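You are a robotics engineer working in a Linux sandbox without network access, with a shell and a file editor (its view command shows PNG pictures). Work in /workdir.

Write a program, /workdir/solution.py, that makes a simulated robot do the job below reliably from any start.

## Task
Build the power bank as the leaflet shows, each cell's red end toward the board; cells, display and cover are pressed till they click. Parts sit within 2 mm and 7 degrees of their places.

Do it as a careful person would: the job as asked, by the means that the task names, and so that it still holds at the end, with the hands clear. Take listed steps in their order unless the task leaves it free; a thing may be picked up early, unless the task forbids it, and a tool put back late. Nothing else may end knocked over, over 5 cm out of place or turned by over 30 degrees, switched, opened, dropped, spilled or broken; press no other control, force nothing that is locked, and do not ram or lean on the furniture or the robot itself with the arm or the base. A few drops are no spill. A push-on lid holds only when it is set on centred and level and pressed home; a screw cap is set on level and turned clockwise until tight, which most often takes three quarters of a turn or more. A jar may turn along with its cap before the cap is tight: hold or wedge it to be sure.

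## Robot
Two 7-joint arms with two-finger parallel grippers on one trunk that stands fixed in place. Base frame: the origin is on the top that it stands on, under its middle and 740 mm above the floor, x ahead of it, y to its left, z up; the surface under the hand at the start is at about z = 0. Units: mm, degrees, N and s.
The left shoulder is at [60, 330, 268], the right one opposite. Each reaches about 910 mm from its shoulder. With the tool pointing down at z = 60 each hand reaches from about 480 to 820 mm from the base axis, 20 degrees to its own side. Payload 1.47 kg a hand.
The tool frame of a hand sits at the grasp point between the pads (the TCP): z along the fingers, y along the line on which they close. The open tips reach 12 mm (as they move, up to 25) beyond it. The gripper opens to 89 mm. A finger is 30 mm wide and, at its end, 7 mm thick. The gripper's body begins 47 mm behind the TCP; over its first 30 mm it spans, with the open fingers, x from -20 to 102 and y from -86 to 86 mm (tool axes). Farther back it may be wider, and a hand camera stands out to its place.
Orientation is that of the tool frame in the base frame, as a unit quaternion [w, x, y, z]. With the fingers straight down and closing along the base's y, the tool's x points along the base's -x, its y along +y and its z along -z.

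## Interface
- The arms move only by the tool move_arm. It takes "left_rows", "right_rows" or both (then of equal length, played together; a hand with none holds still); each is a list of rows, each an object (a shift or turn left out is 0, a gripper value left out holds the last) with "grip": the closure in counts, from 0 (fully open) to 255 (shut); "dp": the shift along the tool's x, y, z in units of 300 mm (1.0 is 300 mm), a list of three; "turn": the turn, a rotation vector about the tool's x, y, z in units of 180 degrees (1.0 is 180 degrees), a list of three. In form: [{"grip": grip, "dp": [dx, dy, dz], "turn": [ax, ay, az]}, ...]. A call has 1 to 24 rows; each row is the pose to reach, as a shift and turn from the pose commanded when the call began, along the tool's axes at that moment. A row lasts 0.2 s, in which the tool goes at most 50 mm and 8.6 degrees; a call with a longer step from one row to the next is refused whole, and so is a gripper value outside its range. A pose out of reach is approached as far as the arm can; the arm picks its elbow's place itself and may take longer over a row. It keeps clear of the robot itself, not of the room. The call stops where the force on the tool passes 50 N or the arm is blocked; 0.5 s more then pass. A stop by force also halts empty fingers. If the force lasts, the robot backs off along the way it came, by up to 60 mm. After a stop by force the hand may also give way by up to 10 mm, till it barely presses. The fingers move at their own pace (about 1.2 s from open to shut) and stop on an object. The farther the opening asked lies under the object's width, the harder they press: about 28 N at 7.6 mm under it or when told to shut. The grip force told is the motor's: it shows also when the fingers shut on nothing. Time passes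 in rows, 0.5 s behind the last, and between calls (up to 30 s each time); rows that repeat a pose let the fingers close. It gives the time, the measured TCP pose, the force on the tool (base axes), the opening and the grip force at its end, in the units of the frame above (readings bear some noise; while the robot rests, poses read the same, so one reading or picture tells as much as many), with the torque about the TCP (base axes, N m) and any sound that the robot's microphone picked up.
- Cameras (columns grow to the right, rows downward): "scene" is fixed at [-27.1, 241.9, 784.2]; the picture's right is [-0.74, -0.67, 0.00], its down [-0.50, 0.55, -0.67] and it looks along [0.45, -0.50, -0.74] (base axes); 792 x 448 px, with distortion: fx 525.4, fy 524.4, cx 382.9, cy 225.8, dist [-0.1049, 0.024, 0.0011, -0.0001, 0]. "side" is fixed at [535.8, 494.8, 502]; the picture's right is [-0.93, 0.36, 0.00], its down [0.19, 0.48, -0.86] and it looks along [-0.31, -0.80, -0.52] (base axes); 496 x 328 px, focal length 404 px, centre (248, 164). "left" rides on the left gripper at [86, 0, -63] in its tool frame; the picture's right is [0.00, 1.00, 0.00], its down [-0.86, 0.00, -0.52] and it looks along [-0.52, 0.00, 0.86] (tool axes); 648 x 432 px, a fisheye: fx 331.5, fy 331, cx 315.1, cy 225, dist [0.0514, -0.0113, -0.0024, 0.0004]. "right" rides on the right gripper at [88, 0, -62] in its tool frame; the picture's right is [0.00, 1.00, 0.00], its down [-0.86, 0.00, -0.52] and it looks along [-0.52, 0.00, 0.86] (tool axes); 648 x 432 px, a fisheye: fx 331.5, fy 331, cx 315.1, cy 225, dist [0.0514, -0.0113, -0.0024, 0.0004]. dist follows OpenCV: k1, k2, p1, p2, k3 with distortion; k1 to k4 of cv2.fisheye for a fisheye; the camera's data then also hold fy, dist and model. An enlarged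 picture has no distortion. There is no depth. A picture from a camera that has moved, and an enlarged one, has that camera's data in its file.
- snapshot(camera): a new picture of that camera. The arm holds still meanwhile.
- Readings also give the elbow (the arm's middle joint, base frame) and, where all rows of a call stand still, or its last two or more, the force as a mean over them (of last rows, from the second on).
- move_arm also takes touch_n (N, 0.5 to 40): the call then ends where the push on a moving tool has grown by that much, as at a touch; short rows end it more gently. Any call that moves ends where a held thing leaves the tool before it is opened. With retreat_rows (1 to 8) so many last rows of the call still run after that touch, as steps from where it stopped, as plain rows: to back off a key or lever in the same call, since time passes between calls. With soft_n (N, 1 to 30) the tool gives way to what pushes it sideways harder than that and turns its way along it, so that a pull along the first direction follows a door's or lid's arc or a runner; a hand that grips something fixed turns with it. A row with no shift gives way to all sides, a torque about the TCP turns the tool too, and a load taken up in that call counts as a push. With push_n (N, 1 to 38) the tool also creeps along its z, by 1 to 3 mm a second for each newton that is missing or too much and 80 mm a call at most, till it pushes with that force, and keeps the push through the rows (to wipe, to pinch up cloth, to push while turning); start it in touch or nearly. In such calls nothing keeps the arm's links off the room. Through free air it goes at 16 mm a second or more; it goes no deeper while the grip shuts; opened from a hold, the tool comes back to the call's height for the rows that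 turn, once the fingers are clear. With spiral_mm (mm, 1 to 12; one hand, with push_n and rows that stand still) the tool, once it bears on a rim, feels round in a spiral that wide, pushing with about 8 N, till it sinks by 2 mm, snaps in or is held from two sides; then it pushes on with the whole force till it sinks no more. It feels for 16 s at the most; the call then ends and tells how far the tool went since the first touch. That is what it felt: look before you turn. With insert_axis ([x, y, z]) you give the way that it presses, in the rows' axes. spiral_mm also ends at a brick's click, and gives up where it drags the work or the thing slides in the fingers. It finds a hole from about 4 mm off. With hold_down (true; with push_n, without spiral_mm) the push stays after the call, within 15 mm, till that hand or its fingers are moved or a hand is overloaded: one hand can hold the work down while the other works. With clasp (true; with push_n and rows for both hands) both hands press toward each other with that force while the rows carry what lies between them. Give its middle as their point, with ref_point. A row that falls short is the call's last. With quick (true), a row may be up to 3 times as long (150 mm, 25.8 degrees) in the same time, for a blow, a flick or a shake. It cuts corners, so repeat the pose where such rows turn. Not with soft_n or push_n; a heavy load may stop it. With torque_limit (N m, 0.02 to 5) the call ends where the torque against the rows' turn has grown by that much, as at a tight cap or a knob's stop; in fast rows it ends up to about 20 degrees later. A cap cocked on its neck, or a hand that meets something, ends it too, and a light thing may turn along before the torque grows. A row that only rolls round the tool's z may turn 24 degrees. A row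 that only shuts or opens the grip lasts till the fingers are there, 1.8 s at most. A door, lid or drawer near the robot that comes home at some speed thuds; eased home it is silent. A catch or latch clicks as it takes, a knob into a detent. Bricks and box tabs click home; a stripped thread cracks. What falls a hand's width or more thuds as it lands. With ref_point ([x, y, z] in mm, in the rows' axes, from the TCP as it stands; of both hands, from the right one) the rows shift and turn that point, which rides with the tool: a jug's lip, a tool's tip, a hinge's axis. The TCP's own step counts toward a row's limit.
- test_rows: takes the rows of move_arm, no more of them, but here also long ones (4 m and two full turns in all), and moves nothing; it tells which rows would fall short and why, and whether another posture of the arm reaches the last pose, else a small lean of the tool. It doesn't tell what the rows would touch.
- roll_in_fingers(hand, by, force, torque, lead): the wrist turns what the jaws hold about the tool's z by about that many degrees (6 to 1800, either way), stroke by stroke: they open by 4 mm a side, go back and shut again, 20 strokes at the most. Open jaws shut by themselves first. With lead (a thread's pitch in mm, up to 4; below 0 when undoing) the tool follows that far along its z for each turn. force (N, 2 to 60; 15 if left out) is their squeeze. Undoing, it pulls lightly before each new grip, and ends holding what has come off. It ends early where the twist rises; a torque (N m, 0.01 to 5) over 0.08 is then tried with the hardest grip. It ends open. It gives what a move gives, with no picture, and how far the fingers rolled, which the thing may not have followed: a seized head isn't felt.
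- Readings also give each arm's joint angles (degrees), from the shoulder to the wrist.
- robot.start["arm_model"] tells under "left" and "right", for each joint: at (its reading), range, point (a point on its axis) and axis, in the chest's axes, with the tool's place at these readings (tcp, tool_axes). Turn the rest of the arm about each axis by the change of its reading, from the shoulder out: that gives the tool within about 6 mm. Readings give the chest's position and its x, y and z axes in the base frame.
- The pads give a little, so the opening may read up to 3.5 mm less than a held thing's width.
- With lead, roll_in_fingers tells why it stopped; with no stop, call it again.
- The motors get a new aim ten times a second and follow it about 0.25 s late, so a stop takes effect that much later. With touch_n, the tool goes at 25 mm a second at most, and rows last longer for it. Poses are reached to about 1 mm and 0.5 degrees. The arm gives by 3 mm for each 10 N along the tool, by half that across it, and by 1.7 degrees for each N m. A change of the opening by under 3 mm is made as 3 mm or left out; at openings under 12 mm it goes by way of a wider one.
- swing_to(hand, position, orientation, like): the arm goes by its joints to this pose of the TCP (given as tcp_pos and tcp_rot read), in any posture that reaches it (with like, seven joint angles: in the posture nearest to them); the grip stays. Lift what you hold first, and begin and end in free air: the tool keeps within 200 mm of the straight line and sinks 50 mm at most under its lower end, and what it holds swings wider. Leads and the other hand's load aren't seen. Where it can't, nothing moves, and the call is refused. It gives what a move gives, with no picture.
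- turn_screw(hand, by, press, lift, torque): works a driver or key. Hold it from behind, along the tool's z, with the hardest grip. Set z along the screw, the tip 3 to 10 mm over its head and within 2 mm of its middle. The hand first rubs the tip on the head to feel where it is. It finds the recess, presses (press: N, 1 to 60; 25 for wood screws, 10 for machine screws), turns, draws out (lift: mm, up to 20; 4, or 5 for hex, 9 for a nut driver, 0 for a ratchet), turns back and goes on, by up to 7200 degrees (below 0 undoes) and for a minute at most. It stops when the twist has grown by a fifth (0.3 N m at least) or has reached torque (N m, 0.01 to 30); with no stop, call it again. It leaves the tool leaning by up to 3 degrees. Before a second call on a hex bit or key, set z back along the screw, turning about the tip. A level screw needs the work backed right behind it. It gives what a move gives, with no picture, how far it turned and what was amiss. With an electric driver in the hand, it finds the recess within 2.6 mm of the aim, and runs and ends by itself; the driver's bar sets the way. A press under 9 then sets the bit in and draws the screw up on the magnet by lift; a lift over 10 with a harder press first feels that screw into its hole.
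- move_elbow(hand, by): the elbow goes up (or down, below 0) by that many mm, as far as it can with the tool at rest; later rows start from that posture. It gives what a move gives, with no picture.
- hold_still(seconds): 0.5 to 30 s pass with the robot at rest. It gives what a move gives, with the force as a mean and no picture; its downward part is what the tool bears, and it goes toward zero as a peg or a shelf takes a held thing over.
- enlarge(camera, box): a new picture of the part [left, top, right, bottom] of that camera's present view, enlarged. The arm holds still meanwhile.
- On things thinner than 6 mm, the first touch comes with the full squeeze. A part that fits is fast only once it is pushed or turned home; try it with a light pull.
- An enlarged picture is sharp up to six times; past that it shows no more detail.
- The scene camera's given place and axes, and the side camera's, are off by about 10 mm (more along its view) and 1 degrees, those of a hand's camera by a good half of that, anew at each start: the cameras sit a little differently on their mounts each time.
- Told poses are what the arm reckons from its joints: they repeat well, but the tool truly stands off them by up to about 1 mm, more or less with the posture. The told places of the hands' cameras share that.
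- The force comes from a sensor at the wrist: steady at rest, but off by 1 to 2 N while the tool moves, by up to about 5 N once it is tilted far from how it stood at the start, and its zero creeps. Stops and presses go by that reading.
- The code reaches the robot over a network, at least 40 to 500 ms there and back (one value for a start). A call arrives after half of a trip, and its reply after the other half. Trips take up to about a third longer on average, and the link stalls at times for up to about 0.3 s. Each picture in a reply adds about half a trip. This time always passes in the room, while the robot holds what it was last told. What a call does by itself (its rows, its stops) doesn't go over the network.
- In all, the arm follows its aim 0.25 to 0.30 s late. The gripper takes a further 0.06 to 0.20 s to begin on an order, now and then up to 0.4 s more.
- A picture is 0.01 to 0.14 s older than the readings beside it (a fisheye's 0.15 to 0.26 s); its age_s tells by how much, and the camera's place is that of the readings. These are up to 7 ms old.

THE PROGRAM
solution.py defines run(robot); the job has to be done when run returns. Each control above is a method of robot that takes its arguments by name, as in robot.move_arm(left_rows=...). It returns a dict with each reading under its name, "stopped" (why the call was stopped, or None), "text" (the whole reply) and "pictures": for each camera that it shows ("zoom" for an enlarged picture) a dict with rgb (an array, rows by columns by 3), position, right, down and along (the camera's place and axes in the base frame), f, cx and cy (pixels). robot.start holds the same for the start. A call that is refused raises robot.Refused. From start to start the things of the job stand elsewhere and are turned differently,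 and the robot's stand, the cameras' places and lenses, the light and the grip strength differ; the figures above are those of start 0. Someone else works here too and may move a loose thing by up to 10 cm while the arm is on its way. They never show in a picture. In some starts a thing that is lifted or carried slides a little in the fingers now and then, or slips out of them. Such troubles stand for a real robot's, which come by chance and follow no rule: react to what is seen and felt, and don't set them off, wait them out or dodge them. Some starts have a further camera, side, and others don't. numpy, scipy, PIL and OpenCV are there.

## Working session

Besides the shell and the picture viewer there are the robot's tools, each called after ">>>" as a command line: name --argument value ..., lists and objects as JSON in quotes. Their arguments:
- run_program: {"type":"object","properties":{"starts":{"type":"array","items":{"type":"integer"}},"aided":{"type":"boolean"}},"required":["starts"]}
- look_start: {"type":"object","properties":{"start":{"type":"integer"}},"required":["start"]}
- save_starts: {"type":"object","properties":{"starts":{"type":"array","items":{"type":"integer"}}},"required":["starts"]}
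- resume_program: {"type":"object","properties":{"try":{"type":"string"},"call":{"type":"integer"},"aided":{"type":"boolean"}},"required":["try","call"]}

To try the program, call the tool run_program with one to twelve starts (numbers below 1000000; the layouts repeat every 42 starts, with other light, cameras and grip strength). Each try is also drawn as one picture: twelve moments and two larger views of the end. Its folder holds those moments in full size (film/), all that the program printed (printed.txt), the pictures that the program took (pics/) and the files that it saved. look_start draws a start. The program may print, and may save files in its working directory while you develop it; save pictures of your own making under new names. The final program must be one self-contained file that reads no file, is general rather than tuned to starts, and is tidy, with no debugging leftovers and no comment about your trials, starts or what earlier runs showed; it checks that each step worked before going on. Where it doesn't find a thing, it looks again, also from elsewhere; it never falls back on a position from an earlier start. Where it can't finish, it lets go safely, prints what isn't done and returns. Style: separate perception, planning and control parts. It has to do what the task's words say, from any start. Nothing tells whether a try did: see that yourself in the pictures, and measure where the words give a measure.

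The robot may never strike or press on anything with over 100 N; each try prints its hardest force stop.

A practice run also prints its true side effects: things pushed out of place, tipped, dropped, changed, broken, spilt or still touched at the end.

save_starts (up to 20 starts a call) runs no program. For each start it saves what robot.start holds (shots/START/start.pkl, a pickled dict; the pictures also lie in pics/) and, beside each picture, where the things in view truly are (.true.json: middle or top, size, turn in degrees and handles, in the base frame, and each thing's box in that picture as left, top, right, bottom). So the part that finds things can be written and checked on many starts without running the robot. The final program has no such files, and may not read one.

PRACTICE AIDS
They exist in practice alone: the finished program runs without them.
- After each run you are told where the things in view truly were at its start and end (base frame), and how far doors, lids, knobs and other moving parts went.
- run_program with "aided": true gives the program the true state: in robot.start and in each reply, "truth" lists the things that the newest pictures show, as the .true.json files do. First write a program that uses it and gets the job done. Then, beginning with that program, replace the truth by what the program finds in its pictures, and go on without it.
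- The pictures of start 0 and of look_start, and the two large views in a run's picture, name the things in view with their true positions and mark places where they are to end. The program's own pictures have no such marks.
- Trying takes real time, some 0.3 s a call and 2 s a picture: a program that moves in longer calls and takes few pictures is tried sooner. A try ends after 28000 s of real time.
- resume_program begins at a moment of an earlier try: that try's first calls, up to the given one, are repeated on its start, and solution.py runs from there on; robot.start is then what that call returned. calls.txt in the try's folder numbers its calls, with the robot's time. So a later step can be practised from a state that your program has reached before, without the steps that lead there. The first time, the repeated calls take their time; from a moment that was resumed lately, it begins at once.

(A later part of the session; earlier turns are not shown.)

View /workdir/tmp/a.png

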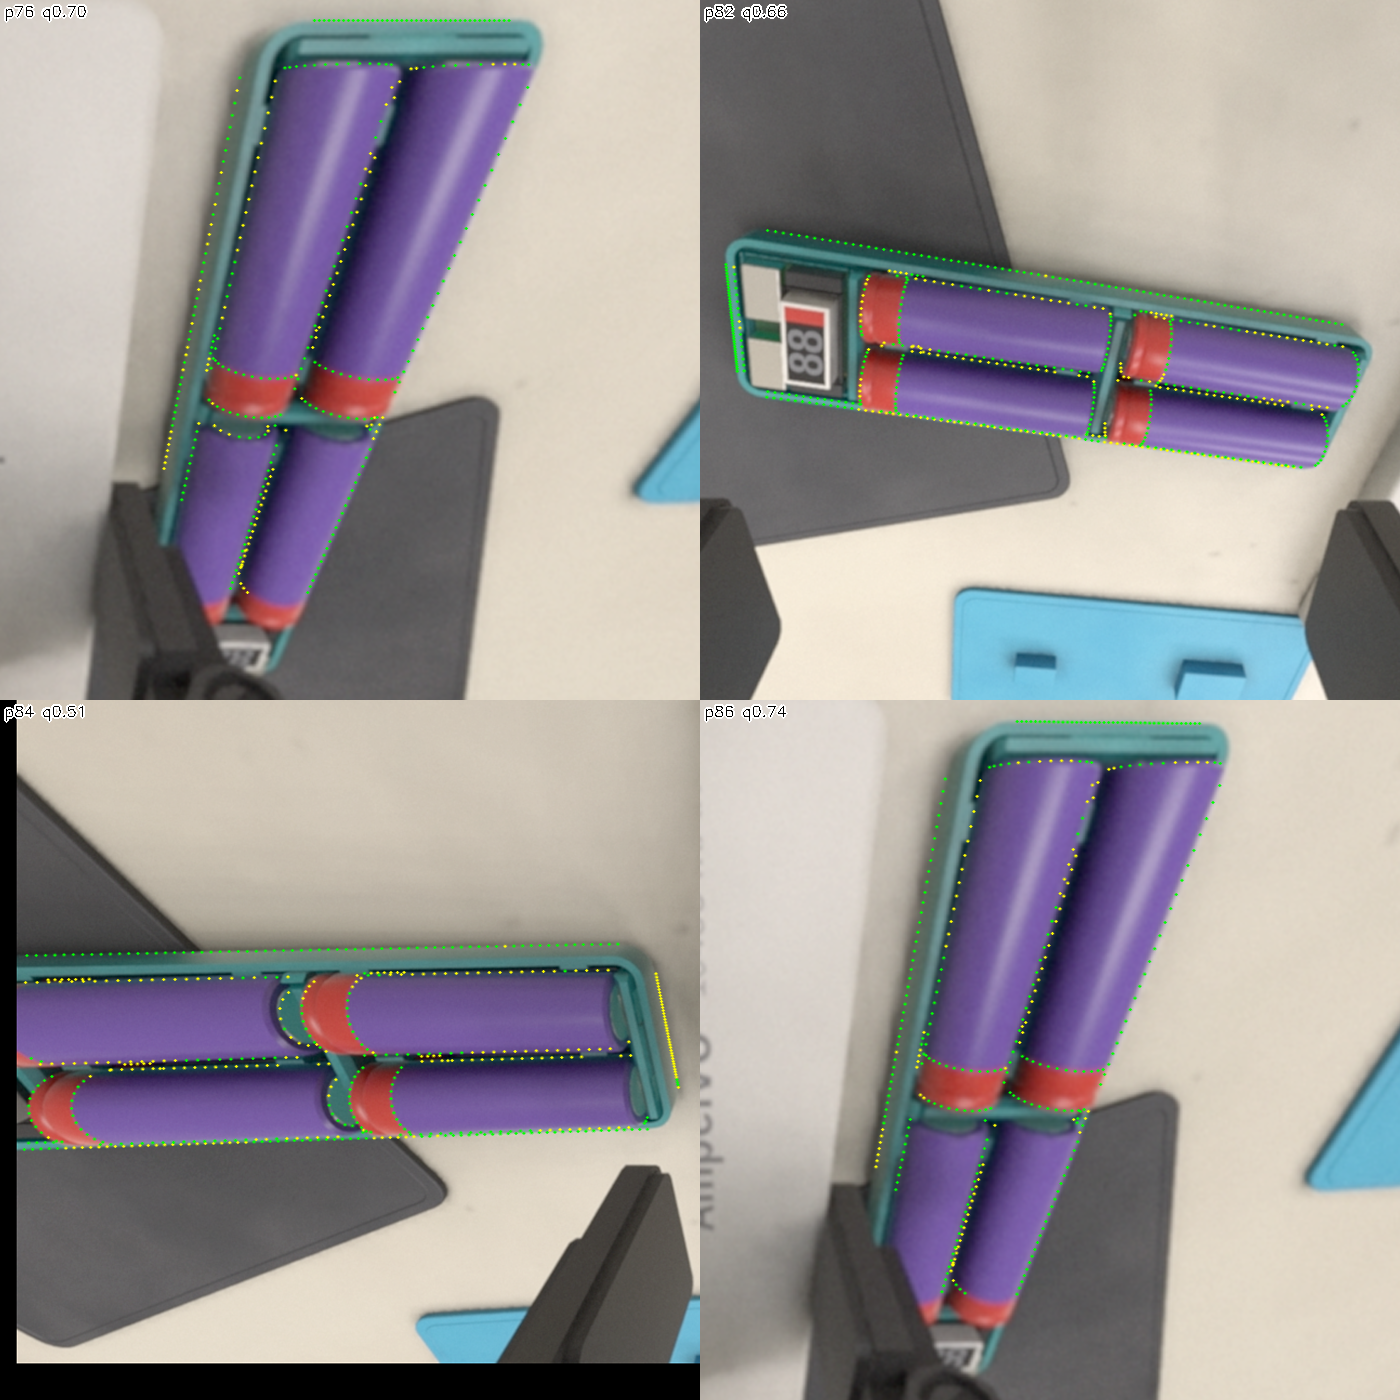

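```bash
cd /workdir && wc -l src/*.py dev.py && cat src/a_head.py src/b_parts.py && cat tmp/t5.py
```

```text
  121 src/a_head.py
  324 src/b_parts.py
  258 src/d_fit.py
   98 src/e_find.py
   64 src/f_arm.py
  280 src/g_plan.py
  182 src/h_grips.py
  207 src/i_hand.py
  436 src/j_task.py
   66 dev.py
 2036 total
"""Build the power bank: board, display, four cells and cover go into the case.

The parts of this file, in order:
  geometry     rigid transforms
  parts        shapes of the things, each in its own frame
  perception   finding things by colour, fitting their edges, calibrating a hand camera
  planning     arm kinematics, clearances, choice of grips and postures
  control      moves of one hand, with the checks that go with them
  task         the leaflet's steps, each one checked

Lengths are in mm, angles in degrees. A pose is a 4 x 4 matrix. A part's frame lies in the
middle of its underside (a cell's: in its middle); in the finished power bank all frames are
parallel, with x pointing away from the board's end.
"""
import itertools
from dataclasses import dataclass

import cv2
import numpy as np
from scipy import ndimage
from scipy.optimize import least_squares
from scipy.spatial.transform import Rotation


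# ======================================================================== geometry

def rot(axis, degrees):
    return Rotation.from_euler(axis, degrees, degrees=True).as_matrix()


def rotvec(vector):
    return Rotation.from_rotvec(vector, degrees=True).as_matrix()


def turn_of(matrix):
    return Rotation.from_matrix(matrix).as_rotvec(degrees=True)


def pose(position=(0, 0, 0), rotation=np.eye(3)):
    result = np.eye(4)
    result[:3, :3], result[:3, 3] = rotation, position
    return result


def flat_pose(x, y, z, yaw):
    return pose((x, y, z), rot('z', yaw))


def inverse(p):
    return pose(-p[:3, :3].T @ p[:3, 3], p[:3, :3].T)


def apply(p, points):
    return np.asarray(points, float) @ p[:3, :3].T + p[:3, 3]


def shifted(p, shift):
    return pose(p[:3, 3] + shift, p[:3, :3])


def raised(p, height):
    return shifted(p, (0, 0, height))


def nudged(p, step):
    """The pose moved by a shift and a turn, both along its own axes."""
    return p @ pose(step[:3], rotvec(step[3:6]))


def difference(a, b):
    """The shift and turn, along a's axes, that lead from a to b."""
    d = inverse(a) @ b
    return np.r_[d[:3, 3], turn_of(d[:3, :3])]


def distance(a, b):
    return float(np.linalg.norm(a[:3, 3] - b[:3, 3]))


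def angle_between(a, b):
    return float(np.linalg.norm(difference(a, b)[3:]))


def near(a, b, limit):
    """Whether two poses differ by less than so many mm and so many degrees."""
    return distance(a, b) < limit and angle_between(a, b) < limit


def yaw_of(p):
    return float(np.degrees(np.arctan2(p[1, 0], p[0, 0])))


def tilt_of(p):
    return float(np.degrees(np.arccos(np.clip(p[2, 2], -1, 1))))


def wrap(degrees):
    return (degrees + 180) % 360 - 180


def unit(v):
    v = np.asarray(v, float)
    return v / np.maximum(np.linalg.norm(v, axis=-1, keepdims=True), 1e-12)


def corners(low, high):
    return np.array(list(itertools.product(*zip(low, high))), float)


def box_distance(points, frame, low, high):
    """Signed distance of points from a box given in a frame."""
    local = apply(inverse(frame), points)
    out = np.maximum(np.asarray(low) - local, local - np.asarray(high))
    return np.linalg.norm(np.maximum(out, 0), axis=-1) + np.minimum(out.max(axis=-1), 0)


def segment_distance(points, a, b):
    a, b = np.asarray(a, float), np.asarray(b, float)
    share = np.clip((points - a) @ (b - a) / max((b - a) @ (b - a), 1e-9), 0, 1)
    return np.linalg.norm(points - a - share[..., None] * (b - a), axis=-1)


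# ======================================================================== parts

BENCH = ((0, -500), (680, 180))    # corners of the area in which the parts may lie

# Mixes of red, green, blue and tealness that are higher on the inner side of an edge than on the outer side.
DARK = (-0.33, -0.34, -0.33, 0.0)
BLACK = (-0.33, -0.34, -0.33, -2.0)
WHITE = (0.0, 0.5, 0.5, 0.0)
PALE = (0.0, 0.0, 1.0, 0.0)
RED = (1.0, -1.0, 0.0, 0.0)
WARM = (1.0, 0.0, 0.0, 0.0)
TEAL = (-1.0, 1.0, 0.0, 0.0)
MAGENTA = (0.5, -1.0, 0.5, 0.0)
RED_NOT_PURPLE = (0.7, 0.0, -0.7, 0.0)
GREEN = (-0.3, 0.7, -0.9, 0.0)
BLUE = (-1.0, 0.0, 1.0, 0.0)
ANY = (0.0, 0.0, 0.0, 0.0)    # for an edge whose outer side may be lighter or darker


@dataclass
class Edges:
    """Points on a thing's edges, with the way along, the way out and the colour inside."""
    points: np.ndarray
    along: np.ndarray
    out: np.ndarray
    colour: np.ndarray

    def __getitem__(self, keep):
        return Edges(self.points[keep], self.along[keep], self.out[keep], self.colour[keep])

    def __len__(self):
        return len(self.points)

    @staticmethod
    def join(pieces):
        return Edges(*(np.concatenate([getattr(piece, name) for piece in pieces])
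                       for name in ('points', 'along', 'out', 'colour')))

    def moved(self, place):
        return Edges(apply(place, self.points), self.along @ place[:3, :3].T, self.out @ place[:3, :3].T, self.colour)

    def facing(self, eye):
        return np.sum((eye - self.points) * self.out, axis=1) > 0


def line(a, b, out, colour, gap=1.0, margin=0.5):
    a, b = np.asarray(a, float), np.asarray(b, float)
    length = np.linalg.norm(b - a)
    count = max(2, int((length - 2 * margin) / gap + 1.437))
    share = np.linspace(margin, length - margin, count)[:, None] / length
    return Edges(a + share * (b - a), *(np.tile(np.asarray(v, float), (count, 1))
                                        for v in (unit(b - a), out, colour)))


def mirrored(lines):
    """Lines, each as (from, to, way out, colour), and their mirror images across y."""
    return Edges.join([line(*(np.multiply(v, (1, sign, 1)) for v in (a, b, out)), colour, 0.6, 0.3)
                       for a, b, out, colour in lines for sign in (1, -1)])


def rectangle(xs, ys, z, colour, gap=1.0, margin=0.5, sides='xXyY'):
    """Edges of a level rectangle; x and y name its low sides, X and Y its high ones."""
    (x0, x1), (y0, y1) = sorted(xs), sorted(ys)
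    ends = {'x': ((x0, y0), (x0, y1), (-1, 0, 0)), 'X': ((x1, y0), (x1, y1), (1, 0, 0)),
            'y': ((x0, y0), (x1, y0), (0, -1, 0)), 'Y': ((x0, y1), (x1, y1), (0, 1, 0))}
    return Edges.join([line((*ends[s][0], z), (*ends[s][1], z), ends[s][2], colour, gap, margin)
                       for s in sides])


def silhouette(xs, ys, zs, colour, eye, gap=1.0, margin=0.5, sides='xXyY'):
    """Outline of an upright box: the top of the walls turned away, the foot of the others."""
    foot, top = (rectangle(xs, ys, z, colour, gap, margin, sides) for z in zs)
    return Edges.join([foot[foot.facing(eye)], top[~top.facing(eye)]])


def ring(x, radius, angles, axial, radial, colour):
    """An arc round the x axis whose way out is axial or radial."""
    c, s, ones = np.cos(angles), np.sin(angles), np.ones(len(angles))
    return Edges(np.c_[x * ones, radius * c, radius * s], np.c_[0 * c, -s, c],
                 np.c_[axial * ones, radial * c, radial * s], np.tile(colour, (len(angles), 1)))


def patch(tint, xs, ys, z, counts=(3, 3)):
    """A level grid of points that show one tint ('!' before it: any other)."""
    return tint, np.array([(x, y, z) for x in np.linspace(*xs, counts[0]) for y in np.linspace(*ys, counts[1])])


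@dataclass
class Hold:
    """A way to take a part: across its y (turn 0) or its x (turn 90), the finger tips down to a level.

    The hand may be offset along the part, rolled and skewed against it, and pitched by up to so much."""
    turn: float
    width: float
    levels: tuple
    offsets: tuple
    rolls: tuple = (0,)
    skews: tuple = (0,)
    pitch: float = 30
    cost: float = 0.0


class Shape:
    """A kind of thing: its box, its edges as seen from an eye, and the walls that hide them."""
    name, low, high, walls, holds = '', (0, 0, 0), (0, 0, 0), (), ()
    patches = ()    # how it looks from afar; the first patch is the one that is sought first
    level = 1.5     # about how high its frame is when it lies on the bench
    spread = (6, 6, 4, 1.5, 1.5, 10)    # how far off a guess of its pose may be, along and about each axis
    settled = (6, 6, 4, 0.01, 0.01, 10)    # the same if it lies flat
    twin = None     # a pose, in its own frame, in which it looks much the same
    yaws = (-180, 180)
    rolls = (0,)    # turns about its x that make no difference to it
    proud = 0.0     # how far over its seat it rests before the click
    drop = 1.5      # how far over that it may be let go
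    presses = ()    # the forces with which it is pressed home, one after the other
    play = (1.6, 1.6, 3.0, 7, 7, 5)    # how far off its seat it may rest, along and about each axis

    def edges(self, eye):
        raise NotImplementedError

    def gap(self, points):
        return box_distance(points, np.eye(4), self.low, self.high)

    def outline(self):
        return corners(self.low, self.high)

    def solids(self):
        """Boxes that hide what is behind the thing."""
        return [(self.low, self.high)]

    @property
    def middle(self):
        return (np.array(self.low) + self.high) / 2


class Case(Shape):
    name, low, high = 'case', (-88.8, -23.5, 0), (88.8, 23.5, 13)
    settled = (3, 3, 0.4, 0.2, 0.2, 3)
    RIM, DIVIDER, FLOOR = 9.8, 11.9, 2.0
    BAYS, LANES = (-20.8, 50.0), (-11.05, 11.05)
    BOARD_SEAT = pose((-71.55, 0, 7.0))
    COVER_SEAT = pose((0, 0, RIM))
    WALLS = ([((-89, 21.4, 0), (89, 23.3, 9.4)), ((-89, -23.3, 0), (89, -21.4, 9.4)), ((-86, -20, 0), (-84.5, 20, 9))]
             + [((x - 2.6, -20, 0), (x + 2.6, 20, 11.5)) for x in (-56.3, 14.6, 85.4)]
             + [((x + dx - 3.3, -1.8, 0), (x + dx + 3.3, 1.8, 11)) for x in BAYS for dx in (-23.9, 23.9)])
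    holds = (Hold(0, 47, (2.5,), (0, 15, -15, 30, -30, 50, -50, 68, -68)),)
    patches = (patch('teal', (14, 15), (-12, 12), 9, (1, 3)), patch('vivid', (-50, 80), (-14, 14), 8, (8, 3)),
               patch('red', (-49, -43), (-11, 11), 7, (2, 2)), patch('red', (22, 28), (-11, 11), 7, (2, 2)),
               patch('teal', (85, 86), (-14, 14), 8, (1, 4)), patch('!teal', (-80, 80), (-30, 30), 6, (8, 2)),
               patch('!teal', (-95, 95), (-15, 15), 6, (2, 3)))

    def __init__(self, content=()):
        """The content, each part's shape with its place, hides some edges; the cells bring their own."""
        self.marks = Edges.join([piece for x in self.BAYS for y in self.LANES for piece in self._marks(x, y)])
        self.cells = [(shape, place) for shape, place in content if isinstance(shape, Cell)]
        self.walls = self.WALLS + [(place[:3, 3] + low, place[:3, 3] + high)
                                   for shape, place in content for low, high in shape.solids()]

    def _marks(self, x, y):
        yield rectangle((x - 30, x - 17.95), (y - 7, y + 7), self.FLOOR, RED, 1.5, 1.5)
        yield rectangle((x + 20.8, x + 28.9), (y - 0.9, y + 0.9), self.FLOOR, WARM, 1.5, 0.6)
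        x, y = x - 24.15, y + 0.8
        for sign, tip in ((-1, 'xy'), (1, 'XY')):
            yield rectangle((x + sign * 0.9, x + sign * 4.2), (y - 0.9, y + 0.9), self.FLOOR, WHITE, 1, 0.6,
                            'yY' + tip[0])
            yield rectangle((x - 0.9, x + 0.9), (y + sign * 0.9, y + sign * 4.2), self.FLOOR, WHITE, 1, 0.6,
                            'xX' + tip[1])

    def edges(self, eye):
        outer = Edges.join([silhouette((-88.8, 88.8), (-23.5, 23.5), (1.0, self.RIM), TEAL, eye, gap, 7.5, sides)
                            for gap, sides in ((2, 'yY'), (0.8, 'xX'))])
        inner = rectangle((-86.9, 86.9), (-21.6, 21.6), self.RIM, DARK, 2, 6, 'xyY')
        cells = [shape.edges(apply(inverse(place), eye)).moved(place)[::2] for shape, place in self.cells]
        return Edges.join([self.marks, outer, inner[~inner.facing(eye)], *cells])

    def gap(self, points):
        solids = [((-88.8, -23.5, 0), (88.8, 23.5, self.RIM)), ((-88.8, -4, 0), (-86, 4, 13)),
                  ((9, -23.5, 0), (20, 23.5, 13)), ((82.8, -23.5, 0), (88.8, 23.5, 13)),
                  ((-58.4, -21, 0), (-53.7, 21, self.DIVIDER))]
        return np.min([box_distance(points, np.eye(4), *solid) for solid in solids], axis=0)

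    def solids(self):
        return self.walls

    @classmethod
    def cell_seat(cls, bay, lane):
        return pose((cls.BAYS[bay], cls.LANES[lane], cls.FLOOR + Cell.RADIUS))


class Board(Shape):
    name, low, high = 'board', (-12.5, -18, 0), (12.5, 18, 7)
    DISPLAY_SEAT = pose((4.8, 0, 4.9))
    holds, drop, level = (Hold(0, 36, (2.6,), (-4, 0)),), 4.0, 7.0
    twin, play = flat_pose(-15.7, 0, 0, 180), (1.5, 1.5, 2.4, 5, 5, 5)
    patches = (patch('light', (-9.5, -6), (7, 14), 7, (2, 3)), patch('light', (-9.5, -6), (-14, -7), 7, (2, 3)),
               patch('dark', (1, 10), (-15, 15), 6, (3, 5)), patch('!light', (-9, -6), (0, 0), 5, (3, 1)),
               patch('!light', (-17, -17), (-14, 14), 3, (1, 5)), patch('!light', (-8, -8), (-22, 22), 3, (1, 2)),
               patch('!dark', (18, 18), (-14, 14), 0, (1, 4)))

    def edges(self, eye):
        """The two USB shells, the black blocks and frame behind them, and the foot of the green board."""
        lines = [((-11.5, 3.26, 6.8), (-4, 3.26, 6.8), (0, -1, 0), WARM)]
        outer = mirrored([((-11.5, 17.6, 6.8), (-4, 17.6, 6.8), (0, 1, 0), WARM),
                          ((-1, 17.8, 6.8), (11.5, 17.8, 6.8), (0, 1, 0), BLACK)])
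        if eye[0] < 0:
            lines += [((-3.45, 4, 6.8), (-3.45, 17, 6.8), (1, 0, 0), WARM),
                      ((11.9, 14.8, 6.65), (11.9, 17.4, 6.65), (1, 0, 0), BLACK),
                      ((11.9, 0, 6.7), (11.9, 13, 6.7), (1, 0, 0), BLACK),
                      ((-12.5, 0, 0), (-12.5, 17.5, 0), (-1, 0, 0), GREEN)]
        else:
            lines += [((-3.45, 4, 7.3), (-3.45, 17, 7.3), (1, 0, 0), WARM),
                      ((-12.2, 4, 7.15), (-12.2, 17, 7.15), (-1, 0, 0), WARM),
                      ((12.3, 0, 0), (12.3, 17.5, 0), (1, 0, 0), GREEN)]
        if eye[0] < -12.5 - 0.3 * eye[2]:
            lines += [((-12.5, 5.5, 4.1), (-12.5, 15.7, 4.1), (0, 0, -1), BLUE),
                      ((-12.5, 16.7, 2.2), (-12.5, 16.7, 6), (0, 1, 0), DARK)]
        return Edges.join([mirrored(lines), outer[~outer.facing(eye)]])


class Display(Shape):
    name, low, high = 'display', (-6, -12, 0), (6, 12, 8)
    holds, proud, level = (Hold(0, 24, (3.0,), (0,)), Hold(90, 12, (3.0,), (0,), cost=10)), 1.2, 7.0
    drop, presses = 3.0, (14, 22, 30)
    patches = (patch('red', (-2.5, 2.5), (9, 9), 8, (3, 1)), patch('dark', (-2.5, 2.5), (-8, 3), 8, (2, 4)),
               patch('!red', (-4, 4), (15, 18), 6, (3, 2)), patch('!red', (-9, 9), (6, 12), 6, (2, 2)),
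               patch('!dark', (-7, 7), (-9, 5), 6, (2, 4)), patch('!dark', (-3, 3), (-13, -13), 6, (3, 1)))

    def edges(self, eye):
        return Edges.join([rectangle((-5, 5), (6.9, 10.95), 7.95, RED, 0.5),
                           rectangle((-4.92, 4.92), (-10.9, 6.95), 7.95, DARK, 0.6, 0.5, 'xXy'),
                           silhouette((-6.03, 6.03), (-12, 12), (0.6, 7.65), ANY, eye, 0.8, 0.8)])


class Cell(Shape):
    name, low, high = 'cell', (-32.5, -9.2, -9.2), (32.5, 9.2, 9.2)
    RADIUS = 9.2
    holds = (Hold(0, 18.4, (-4.5, -3.0), (0, 8, -8, 16, -16, 23, -23), (0, 8, -8, 15, -15), pitch=50),
             Hold(90, 65, (-4.5,), (0, 5, -5, 9, -9, 12, -12, 14, -14), skews=(0, 12, -12), pitch=50, cost=18))
    rolls, proud, drop, level = (0, 8, -8, 15, -15), 6.0, 8.0, 10.5
    spread, play, presses = (6, 6, 4, 0.01, 4, 10), (3.0, 3.5, 4.5, 180, 7, 6), (15, 23, 32)
    patches = (patch('red', (-29, -25), (-4, 4), 5, (2, 3)), patch('purple', (-17, 0), (-5, 5), 4),
               patch('purple', (8, 27), (-5, 5), 4), patch('!purple', (-12, 28), (-14, 14), 0, (5, 2)))

    def gap(self, points):
        return np.maximum(np.abs(points[..., 0]) - 32.5, np.hypot(points[..., 1], points[..., 2]) - self.RADIUS)

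    def solids(self):
        return [((-31.4, -y, -z), (31.4, y, z)) for y, z in ((8.55, 2.5), (6.3, 6.3), (2.5, 8.55))]

    def edges(self, eye):
        bearing = np.arctan2(eye[2], eye[1])
        half = np.arccos(min(1.0, self.RADIUS / max(np.hypot(eye[1], eye[2]), 1e-6)))
        arc = bearing + np.radians(np.linspace(-65, 65, 25))
        pieces = [ring(-22.0, 9.1, arc, 1, 0, RED_NOT_PURPLE)]
        for sign, rim, pole, colour in ((-1, (-31.6, 8.85), (-32.05, 4.5), RED), (1, (32.2, 8.55), (32.5, 6.45), MAGENTA)):
            out = np.array([0, np.cos(bearing + sign * half), np.sin(bearing + sign * half)])
            pieces.append(line(9.05 * out + (-27, 0, 0), 9.05 * out + (31, 0, 0), out, MAGENTA, 1.2))
            if sign * eye[0] > 34:
                pieces.append(ring(*rim, arc + np.pi, 0, 1, MAGENTA))
            else:
                pieces.append(ring(*rim, arc, sign, 0, MAGENTA))
            if sign * eye[0] > 32 + 0.5 * np.hypot(eye[1], eye[2]):
                pieces.append(ring(*pole, np.radians(np.arange(0, 360, 10)), 0, -1, colour))
        return Edges.join(pieces)


class Cover(Shape):
    name, low, high = 'cover', (-88.8, -23.5, 0), (88.8, 23.5, 13)
    holds, proud = (Hold(0, 47, (3.5, 4.5), (0, 15, -15, 30, -30, 50, -50, 68, -68), (0, 5, -5)),), 1.3
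    play, presses = (1.8, 1.8, 3.0, 4, 2, 1.5), (24, 32, 40)
    patches = (patch('dark', (-70, -64), (-4, 4), 13, (2, 2)), patch('dark', (-73.5, -60), (-11.5, 11.5), 13, (3, 4)),
               patch('light', (-82, -52), (-13, 13), 13, (2, 4)), patch('light', (-74, -60), (-19, 19), 13, (3, 2)),
               patch('light', (-45, 80), (-16, 16), 13, (8, 3)))

    def edges(self, eye):
        return Edges.join([rectangle((-76.85, -56.85), (-14.95, 14.95), 13, DARK, 0.7, 3)]
                          + [silhouette((-88.8, 88.8), (-23.45, 23.45), (-0.2, 11.65), PALE, eye, gap, 7.5, sides)
                             for gap, sides in ((2, 'yY'), (0.8, 'xX'))])


class Leaflet(Shape):
    """It leans on a stand; its x runs along its foot, its y away from the reader."""
    name, low, high = 'leaflet', (-210, -96.5, 0), (210, 96.5, 265)
    FOOT, UP, OUT = np.array([0, -96.5, 0]), unit((0, 193, 265)), unit((0, -265, 193))
    level, yaws = 0.0, (-112, -68)

    def __init__(self):
        drawn = (patch('purple', (-166, -138), (60, 76), 0), patch('teal', (-160, -128), (36, 44), 0),
                 patch('!vivid', (-165, -125), (90, 100), 0), patch('dark', (-89, -87), (72, 76), 0, (1, 2)),
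                 patch('dark', (14, 17), (78, 82), 0, (1, 2)), patch('dark', (116, 118), (62, 68), 0, (1, 2)),
                 patch('teal', (-48, -8), (153, 178), 0), patch('teal', (68, 98), (150, 172), 0),
                 patch('purple', (150, 182), (191, 209), 0))
        self.patches = [(tint, self.FOOT + points[:, :2] @ np.array([(1, 0, 0), self.UP])) for tint, points in drawn]

    def gap(self, points):
        return np.maximum(super().gap(points), (points - self.FOOT) @ self.OUT)


@dataclass(eq=False)
class Thing:
    shape: Shape
    pose: np.ndarray

    def gap(self, points):
        return self.shape.gap(apply(inverse(self.pose), points))

    def outline(self):
        return apply(self.pose, self.shape.outline())

    @property
    def middle(self):
        return apply(self.pose, self.shape.middle)

    @property
    def top(self):
        return float(self.outline()[:, 2].max())


CASE, BOARD, DISPLAY, CELL, COVER, LEAFLET = Case(), Board(), Display(), Cell(), Cover(), Leaflet()

# The leaflet's steps: each part with its seat in the case.
STEPS = ((BOARD, Case.BOARD_SEAT), (DISPLAY, Case.BOARD_SEAT @ Board.DISPLAY_SEAT),
         *((CELL, Case.cell_seat(bay, lane)) for bay in (0, 1) for lane in (0, 1)), (COVER, Case.COVER_SEAT))
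import sys; sys.path.insert(0,'tmp')
from fits import *
import time
ims=[]
for r,calls in (('023_start2',(65,69,71,73,76,82,84,86)),):
    F=load(r); cur=None
    for c in calls:
        f=[f for f in F if f['call']==c][0]; v=view(f); n=6 if c>73 else 5 if c>66 else 4
        keep=[b for b in v.blockers if not(np.linalg.norm(b[0][:2,3]-f['guess'][:2,3])<80 and b[0][2,3]<18 and abs(wrap(yaw_of(b[0])-160))<3 and c!=73 and c!=65)]; v.blockers=keep
        sh=Case(STEPS[:n]); t=time.time(); a=fit_lying(v,sh,f['guess'] if cur is None else cur,3,3); cur=a.pose
        print(c,'q%.2f n%d'%(a.quality,a.count),a.pose[:3,3],Rotation.from_matrix(a.pose[:3,:3]).as_euler('xyz',degrees=True),'%.1fs'%(time.time()-t))
        if c>=76: ims.append(label(draw(v,sh,a.pose,700,crop=1.05),'p%d q%.2f'%(c,a.quality)))
mont(ims,'tmp/a.png',2,1)
```

```bash
cd /workdir && cat src/d_fit.py src/e_find.py
```

```text
# ======================================================================== perception

class Camera:
    """What is known about one camera: how far it truly sits off its told place."""

    def __init__(self):
        self.error = np.zeros(6)


class View:
    """One picture with its lens and the place it was taken from."""

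    def __init__(self, picture, camera):
        self.rgb = np.asarray(picture['rgb'])
        self.camera = camera
        axes = np.stack([picture[name] for name in ('right', 'down', 'along')], axis=1)
        self.told = pose(picture['position'], Rotation.from_matrix(axes).as_matrix())
        self.focal = np.array([picture['f'], picture.get('fy', picture['f'])], float)
        self.centre = np.array([picture['cx'], picture['cy']], float)
        self.model, self.dist = picture.get('model'), picture.get('dist')
        self.size = np.array(self.rgb.shape[1::-1])
        self.blockers = []
        self._smooth = {}

    @property
    def pose(self):
        return nudged(self.told, self.camera.error)

    def project(self, points, camera_pose=None):
        """Pixels of points; those behind the camera land far outside the picture."""
        local = apply(inverse(self.pose if camera_pose is None else camera_pose), points)
        radius = np.maximum(np.hypot(local[..., 0], local[..., 1]), 1e-9)
        theta = np.arctan2(radius, local[..., 2])
        if self.model == 'fisheye':
            bent = theta * (1 + sum(k * theta ** (2 * i + 2) for i, k in enumerate(self.dist)))
            bent = np.where(theta < 1.4, bent, 9.0)
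        else:
            bent = np.tan(np.minimum(theta, 1.4))
            if self.model == 'radial':
                bent = np.where(bent < 1.2, bent * (1 + self.dist[0] * bent ** 2 + self.dist[1] * bent ** 4), 9.0)
        return local[..., :2] * (bent / radius)[..., None] * self.focal + self.centre

    def inside(self, pixels, margin=0):
        return np.all((pixels >= margin) & (pixels <= self.size - 1 - margin), axis=-1)

    def pixels_per_mm(self, point):
        return self.focal[0] / np.linalg.norm(np.asarray(point) - self.told[:3, 3])

    def smooth(self, sigma):
        sigma = round(float(sigma), 1)
        if sigma not in self._smooth:
            self._smooth[sigma] = cv2.GaussianBlur(self.rgb.astype(np.float32), (0, 0), sigma)
        return self._smooth[sigma]

    def sample(self, pixels, sigma=0.6):
        """Red, green, blue and tealness at pixels."""
        flat = np.clip(pixels, -9, 3000).astype(np.float32).reshape(len(pixels), -1, 2)
        r, g, b = cv2.split(cv2.remap(self.smooth(sigma), flat[..., 0], flat[..., 1], cv2.INTER_LINEAR,
                                      borderMode=cv2.BORDER_REPLICATE))
        return np.stack([r, g, b, 100 * (g - r) / (g + r + 20)], axis=-1).reshape(*pixels.shape[:-1], 4)

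    def hidden(self, points, boxes=()):
        """Which points lie behind the fingers or behind one of the (frame, low, high) boxes."""
        result = np.zeros(points.shape[:-1], bool)
        eye = self.pose[:3, 3]
        for frame, low, high in [*self.blockers, *boxes]:
            to_box = inverse(frame)
            start, way = apply(to_box, eye), (points - eye) @ to_box[:3, :3].T
            way = np.where(np.abs(way) < 1e-9, 1e-9, way)
            a, b = (np.asarray(low) - start) / way, (np.asarray(high) - start) / way
            enter, leave = np.minimum(a, b).max(axis=-1), np.maximum(a, b).min(axis=-1)
            result |= (enter < leave) & (enter < 1) & (leave > 0)
        return result


def visible_edges(view, shape, place):
    """The edges of a shape that a view can show, their pixels and the outward normals there."""
    edges = shape.edges(apply(inverse(place), view.pose[:3, 3]))
    points = apply(place, edges.points)
    keep = view.inside(view.project(points), 5) & ~view.hidden(points, [(place, *b) for b in shape.walls])
    edges = edges[keep]
    pixels, ahead, outside = (view.project(apply(place, edges.points + step))
                              for step in (0, 0.2 * edges.along, 0.2 * edges.out))
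    normals = unit(ahead - pixels)[:, ::-1] * (1, -1)
    normals *= np.sign(np.sum(normals * (outside - pixels), axis=1))[:, None]
    return edges, pixels, normals


@dataclass
class Matches:
    """Model points paired with the picture's edges; 'asked' counts the unpaired ones too."""
    view: View
    points: np.ndarray
    pixels: np.ndarray
    normals: np.ndarray
    weights: np.ndarray
    asked: int

    def gaps(self, place, camera_pose=None):
        seen = self.view.project(apply(place, self.points), camera_pose)
        return np.sum((seen - self.pixels) * self.normals, axis=1)


def contrast(steps, colours):
    """How well steps of colour, from the outer side of edges to the inner side, suit their mixes."""
    return np.where(colours.any(axis=-1), np.sum(steps * colours, axis=-1),
                    0.5 * np.linalg.norm(steps[..., :3], axis=-1))


def match_edges(view, shape, place, reach):
    """Seek each visible edge across its length, up to 'reach' mm from where it is expected."""
    edges, pixels, normals = visible_edges(view, shape, place)
    if not len(edges):
        return Matches(view, edges.points, pixels, normals, np.zeros(0), 0)
    span = max(2.5, reach * view.pixels_per_mm(place[:3, 3]))
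    offsets = np.arange(-np.ceil(span) - 3, np.ceil(span) + 3.1, 0.5)
    tangents = normals[:, ::-1] * (1, -1)
    grid = (pixels[:, None, None] + offsets[None, :, None, None] * normals[:, None, None]
            + np.array([-1.5, 0, 1.5])[None, None, :, None] * tangents[:, None, None])
    slopes = ndimage.gaussian_filter1d(view.sample(grid).mean(axis=2), 1.6, axis=1, order=1, mode='nearest')
    drop = contrast(-5 * slopes, edges.colour[:, None])
    peak = (drop >= np.roll(drop, 1, 1)) & (drop > np.roll(drop, -1, 1)) & (np.abs(offsets) <= span)
    merit = np.where(peak, np.maximum(drop, 0) * np.exp(-(offsets / span) ** 2), 0)
    rows, best = np.arange(len(edges)), np.clip(merit.argmax(axis=1), 1, len(offsets) - 2)
    before, top, after = (drop[rows, best + k] for k in (-1, 0, 1))
    where = offsets[best] + 0.25 * (before - after) / np.minimum(before - 2 * top + after, -1e-6)
    found = (merit[rows, best] > 0) & (top > 5)
    return Matches(view, edges.points[found], (pixels + where[:, None] * normals)[found],
                   normals[found], np.sqrt(np.minimum(top[found] / 25, 1)), len(edges))


@dataclass
class Fit:
    """A fitted pose; 'quality' is the share of the visible edges that lie where they should."""
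    pose: np.ndarray
    quality: float
    count: int

    def good(self, quality=0.6, count=40):
        return self.quality >= quality and self.count >= count


def search(view, shape, start, span, turn, step, axis):
    """The pose near 'start' with the best edges: turned about one of its axes, shifted along the others."""
    edges, _, normals = visible_edges(view, shape, start)
    if len(edges) < 12:
        return start
    every = slice(None, None, 1 + len(edges) // 160)
    edges, normals = edges[every], normals[every]
    across = np.delete(np.eye(3), axis, axis=0)
    turn_step = np.degrees(step / np.abs(edges.points @ across.T).max())
    offsets, angles = (np.arange(-int(np.ceil(limit / size)), int(np.ceil(limit / size)) + 1) * size
                       for limit, size in ((span, step), (turn, turn_step)))
    shifts = np.array(list(itertools.product(offsets, offsets))) @ across
    width = max(1.0, 0.7 * step * view.pixels_per_mm(start[:3, 3]))
    best = (-np.inf, start)
    for angle in angles:
        rotation = rot('xyz'[axis], angle)
        pixels = view.project(apply(start, shifts[:, None] + edges.points @ rotation.T))
        inner, outer = (view.sample(pixels + side * width * normals, 0.6 * width) for side in (-1, 1))
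        score = np.maximum(np.tanh(contrast(inner - outer, edges.colour) / 20), -0.3).mean(axis=1)
        score -= 0.03 * (np.sum(shifts ** 2, axis=1) / max(span, step) ** 2 + (angle / max(turn, turn_step)) ** 2)
        if score.max() > best[0]:
            best = (score.max(), start @ pose(shifts[score.argmax()], rotation))
    return best[1]


def edge_system(matches, place, reach, move):
    """Weighted gaps (mm) of matched edges and their slopes; move(step) gives part and camera pose."""
    scale = matches.view.pixels_per_mm(place[:3, 3])
    gaps = matches.gaps(*move(np.zeros(6))) / scale
    slopes = np.stack([(matches.gaps(*move(1e-3 * e)) / scale - gaps) / 1e-3 for e in np.eye(6)], axis=1)
    weights = matches.weights / np.sqrt(1 + (gaps / max(0.3 * reach, 0.5 / scale)) ** 2)
    weights = weights * np.sqrt(30 / max(len(gaps), 30)) / max(0.06, 0.3 / scale)
    return gaps * weights, slopes * weights[:, None]


def refine(view, shape, start, spread, reaches=(1.6, 1.0, 0.6, 0.4)):
    """Fit a pose to the edges; 'spread' tells how far it may lie from 'start' along and about each axis."""
    place, stiffness = start, 1 / np.asarray(spread, float)
    for reach in reaches:
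        matches = match_edges(view, shape, place, reach)
        if len(matches.points) < 10:
            return Fit(place, 0.0, matches.asked)
        for _ in range(3):
            gaps, slopes = edge_system(matches, place, reach, lambda step: (nudged(place, step), None))
            step = np.linalg.lstsq(np.vstack([slopes, np.diag(stiffness)]),
                                   -np.r_[gaps, stiffness * difference(start, place)], rcond=None)[0]
            place = nudged(place, step)
    matches = match_edges(view, shape, place, reaches[-1])
    tolerance = max(0.9, 0.25 * view.pixels_per_mm(place[:3, 3]))
    return Fit(place, np.sum(np.abs(matches.gaps(place)) < tolerance) / max(matches.asked, 1), matches.asked)


def locate(view, shape, guess, span, turn, spread, axis=2):
    """Search within 'span' mm and 'turn' degrees of a guess, then fit."""
    if view is None:
        return Fit(guess, 0.0, 0)
    start = guess
    if span > 5:
        start = search(view, shape, start, span, turn, 2.0, axis)
        span, turn = 2.0, min(turn, np.degrees(2.0 / max(shape.high[:2])))
    if span:
        start = search(view, shape, start, span, turn, 0.7, axis)
    return refine(view, shape, start, spread)


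def plainest(view, shape, groups, axis=2):
    """Try groups of searches, the plainest first, until one gives a good fit. A later fit must be clearly better."""
    best = Fit(None, -1.0, 0)
    for group in groups:
        for trial in group:
            fit = locate(view, shape, *trial, axis)
            if fit.quality > best.quality + 0.05 and fit.count > best.count / 2:
                best = fit
            if best.good(0.95):
                break
        if best.good(0.75):
            break
    return best


def fit_lying(view, shape, guess, span, turn):
    """Fit a thing that lies flat and near the guess, or else tilted, farther off or turned round."""
    flat = guess if isinstance(shape, Case) else flat_pose(*guess[:3, 3], yaw_of(guess))
    starts = [(flat, guess, span, turn), (flat, guess, 12, 15)]
    if shape.twin is not None:
        starts.append((flat @ shape.twin, flat @ shape.twin, 8, 12))
    fit = plainest(view, shape, [[(settled, *reach, shape.settled), (free, *reach, shape.spread)]
                                 for settled, free, *reach in starts])
    sunk = -apply(fit.pose, shape.outline())[:, 2].min()
    if fit.good() and sunk > 1:
        ray = fit.pose[:3, 3] - view.pose[:3, 3]
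        fit.pose = shifted(fit.pose, ray * sunk / ray[2])
    return fit


def fit_held(view, shape, guess, axis):
    """Fit a part that has one of its axes across the fingers: it can only slide along them and turn about that."""
    spread = np.array((3, 1, 2, 1.5, 5, 1.5) if axis else (1, 3, 2, 5, 1.5, 1.5))
    spread[3] = min(spread[3], shape.spread[3])
    return plainest(view, shape, [[(guess, 0, 0, spread), (guess, 2, 3, spread)], [(guess, 10, 20, spread)]], axis)


def calibrate(camera, sightings):
    """Set a hand camera's error so that all (view, fitted pose) of one resting thing agree."""
    seen = [(view.told, inverse(view.pose) @ place) for view, place in sightings]

    def residuals(x):
        common = nudged(sightings[0][1], x[6:])
        gaps = [difference(common, nudged(told, x[:6]) @ relative) / (0.3, 0.3, 0.3, 0.15, 0.15, 0.08)
                for told, relative in seen]
        return np.r_[np.concatenate(gaps), x[:3] / 6, x[3:6] / 0.8]

    solution = least_squares(residuals, np.r_[camera.error, np.zeros(6)], loss='soft_l1', f_scale=1.5)
    camera.error = solution.x[:6]
    return nudged(sightings[0][1], solution.x[6:]), float(np.sqrt(np.mean(solution.fun[:-6] ** 2)))


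def bench_colour(view):
    """The colour of the bench and the other pale things in a picture."""
    pixels = view.smooth(1.0)[::4, ::4].reshape(-1, 3)
    paleness = pixels.min(axis=1)
    low, high = np.percentile(paleness, (70, 92))
    return np.maximum(np.median(pixels[(paleness >= low) & (paleness <= high)], axis=0), 1)


def tints(view):
    """Maps, from 0 to 1, of how surely each pixel shows each tint."""
    def ramp(value, low, high):
        return np.clip((value - low) / (high - low), 0, 1)

    def over(a, b):
        return (a - b) / (a + b + 0.1)

    r, g, b = np.moveaxis(view.smooth(0.5) / bench_colour(view), -1, 0)
    maps = {'red': ramp(over(r, np.maximum(g, b)), 0.06, 0.2),
            'purple': ramp(over(b, g), 0.08, 0.22) * ramp(over(r, g), -0.04, 0.04) * ramp(over(b, r), -0.05, 0.08),
            'teal': ramp(over(g, r), 0.06, 0.18) * ramp(over(b, g), 0.16, 0.1),
            'dark': ramp(np.maximum(np.maximum(r, g), b), 0.6, 0.38),
            'light': ramp(np.minimum(np.minimum(r, g), b), 0.45, 0.7)}
    maps['vivid'] = np.minimum(maps['red'] + maps['purple'] + maps['teal'], 1)
    return maps


class TintMap:
    """A view's tints laid out on a grid over the bench, as they would be at one height or another."""
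    STEP = 2.0
    GRID = np.stack(np.mgrid[BENCH[0][0] - 100:BENCH[1][0] + 100:STEP, BENCH[0][1] - 100:BENCH[1][1] + 100:STEP], -1)

    def __init__(self, view):
        self.view, self.maps, self.layers = view, tints(view), {}

    def layer(self, tint, height):
        """A tint over the grid; where the view doesn't reach, it is neither there nor missing."""
        height = 4 * round(height / 4)
        if height not in self.layers:
            points = np.dstack([self.GRID, np.full(self.GRID.shape[:2], height)])
            pixels = self.view.project(points)
            seen = self.view.inside(pixels)
            seen[seen] = ~self.view.hidden(points[seen])
            columns, rows = np.moveaxis(np.where(seen[..., None], pixels + 0.5, 0).astype(int), -1, 0)
            self.layers[height] = seen, {name: values[rows, columns] for name, values in self.maps.items()}
        seen, layers = self.layers[height]
        return np.where(seen, 1 - layers[tint[1:]] if tint[0] == '!' else layers[tint], 0.4)

    def propose(self, shape, allowed, count):
        """Rough poses at which the shape's patches show, the likeliest first, with their scores.

        allowed(points) tells which places are worth a thought."""
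        anchor = shape.patches[0][1].mean(axis=0)
        patches = [(self.layer(tint, shape.level + points[:, 2].mean()), points - anchor)
                   for tint, points in shape.patches]
        seeds = np.argwhere(patches[0][0] > 0.6)
        seeds = seeds[allowed(np.c_[self.GRID[tuple(seeds.T)], np.full(len(seeds), shape.level + anchor[2])])]
        reach = max(np.linalg.norm(points, axis=1).max() for _, points in patches)
        found = []
        for yaw in np.arange(*shape.yaws, min(10, np.degrees(1.7 * self.STEP / reach))):
            turn, cells, scores = rot('z', yaw), seeds, np.ones(len(seeds))
            for layer, points in patches:
                steps = np.round((points @ turn.T)[:, :2] / self.STEP).astype(int)
                shown = layer.take((cells @ (layer.shape[1], 1))[:, None] + steps @ (layer.shape[1], 1), mode='clip')
                scores = scores * (0.15 + 0.85 * shown.mean(axis=1))
                cells, scores = cells[scores > 0.2], scores[scores > 0.2]
            found.append(np.c_[self.GRID[tuple(cells.T)] - (turn @ anchor)[:2], np.full(len(cells), yaw), scores])
        found, result = np.concatenate(found), []
        while len(found) and len(result) < count:
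            x, y, yaw, score = found[found[:, 3].argmax()]
            result.append((flat_pose(x, y, shape.level, yaw), score))
            found = found[(np.linalg.norm(found[:, :2] - (x, y), axis=1) > max(12, 0.25 * reach))
                          | (np.abs(wrap(found[:, 2] - yaw)) > 45)]
        return result


class Ground:
    """Where the wide pictures have shown the bare bench, and where the dark mat."""

    def __init__(self):
        self.plain = np.zeros((2, *TintMap.GRID.shape[:2]), bool)

    def add(self, tint_map):
        self.plain |= [tint_map.layer('light', 0) > 0.7, tint_map.layer('dark', 0) > 0.45]

    def evenness(self, points):
        """The share of these points that lie on one of the two."""
        cells = np.round((points[:, :2] - TintMap.GRID[0, 0]) / TintMap.STEP).astype(int)
        return self.plain[:, cells[:, 0], cells[:, 1]].mean(axis=1).max() if len(points) else 1.0


def red_end_first(view, place):
    """Whether the end of a cell at its -x is the redder one."""
    ends = apply(place, [[(sign * x, y, 5) for x in (25, 27, 29) for y in (-3, 0, 3)] for sign in (-1, 1)])
    redness = view.sample(view.project(ends), 1.0) @ RED_NOT_PURPLE
    seen = view.inside(view.project(ends)) & ~view.hidden(ends)
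    return all(np.median(values[shown]) * sign > 0 for values, shown, sign in zip(redness, seen, (1, -1)) if shown.any())
```

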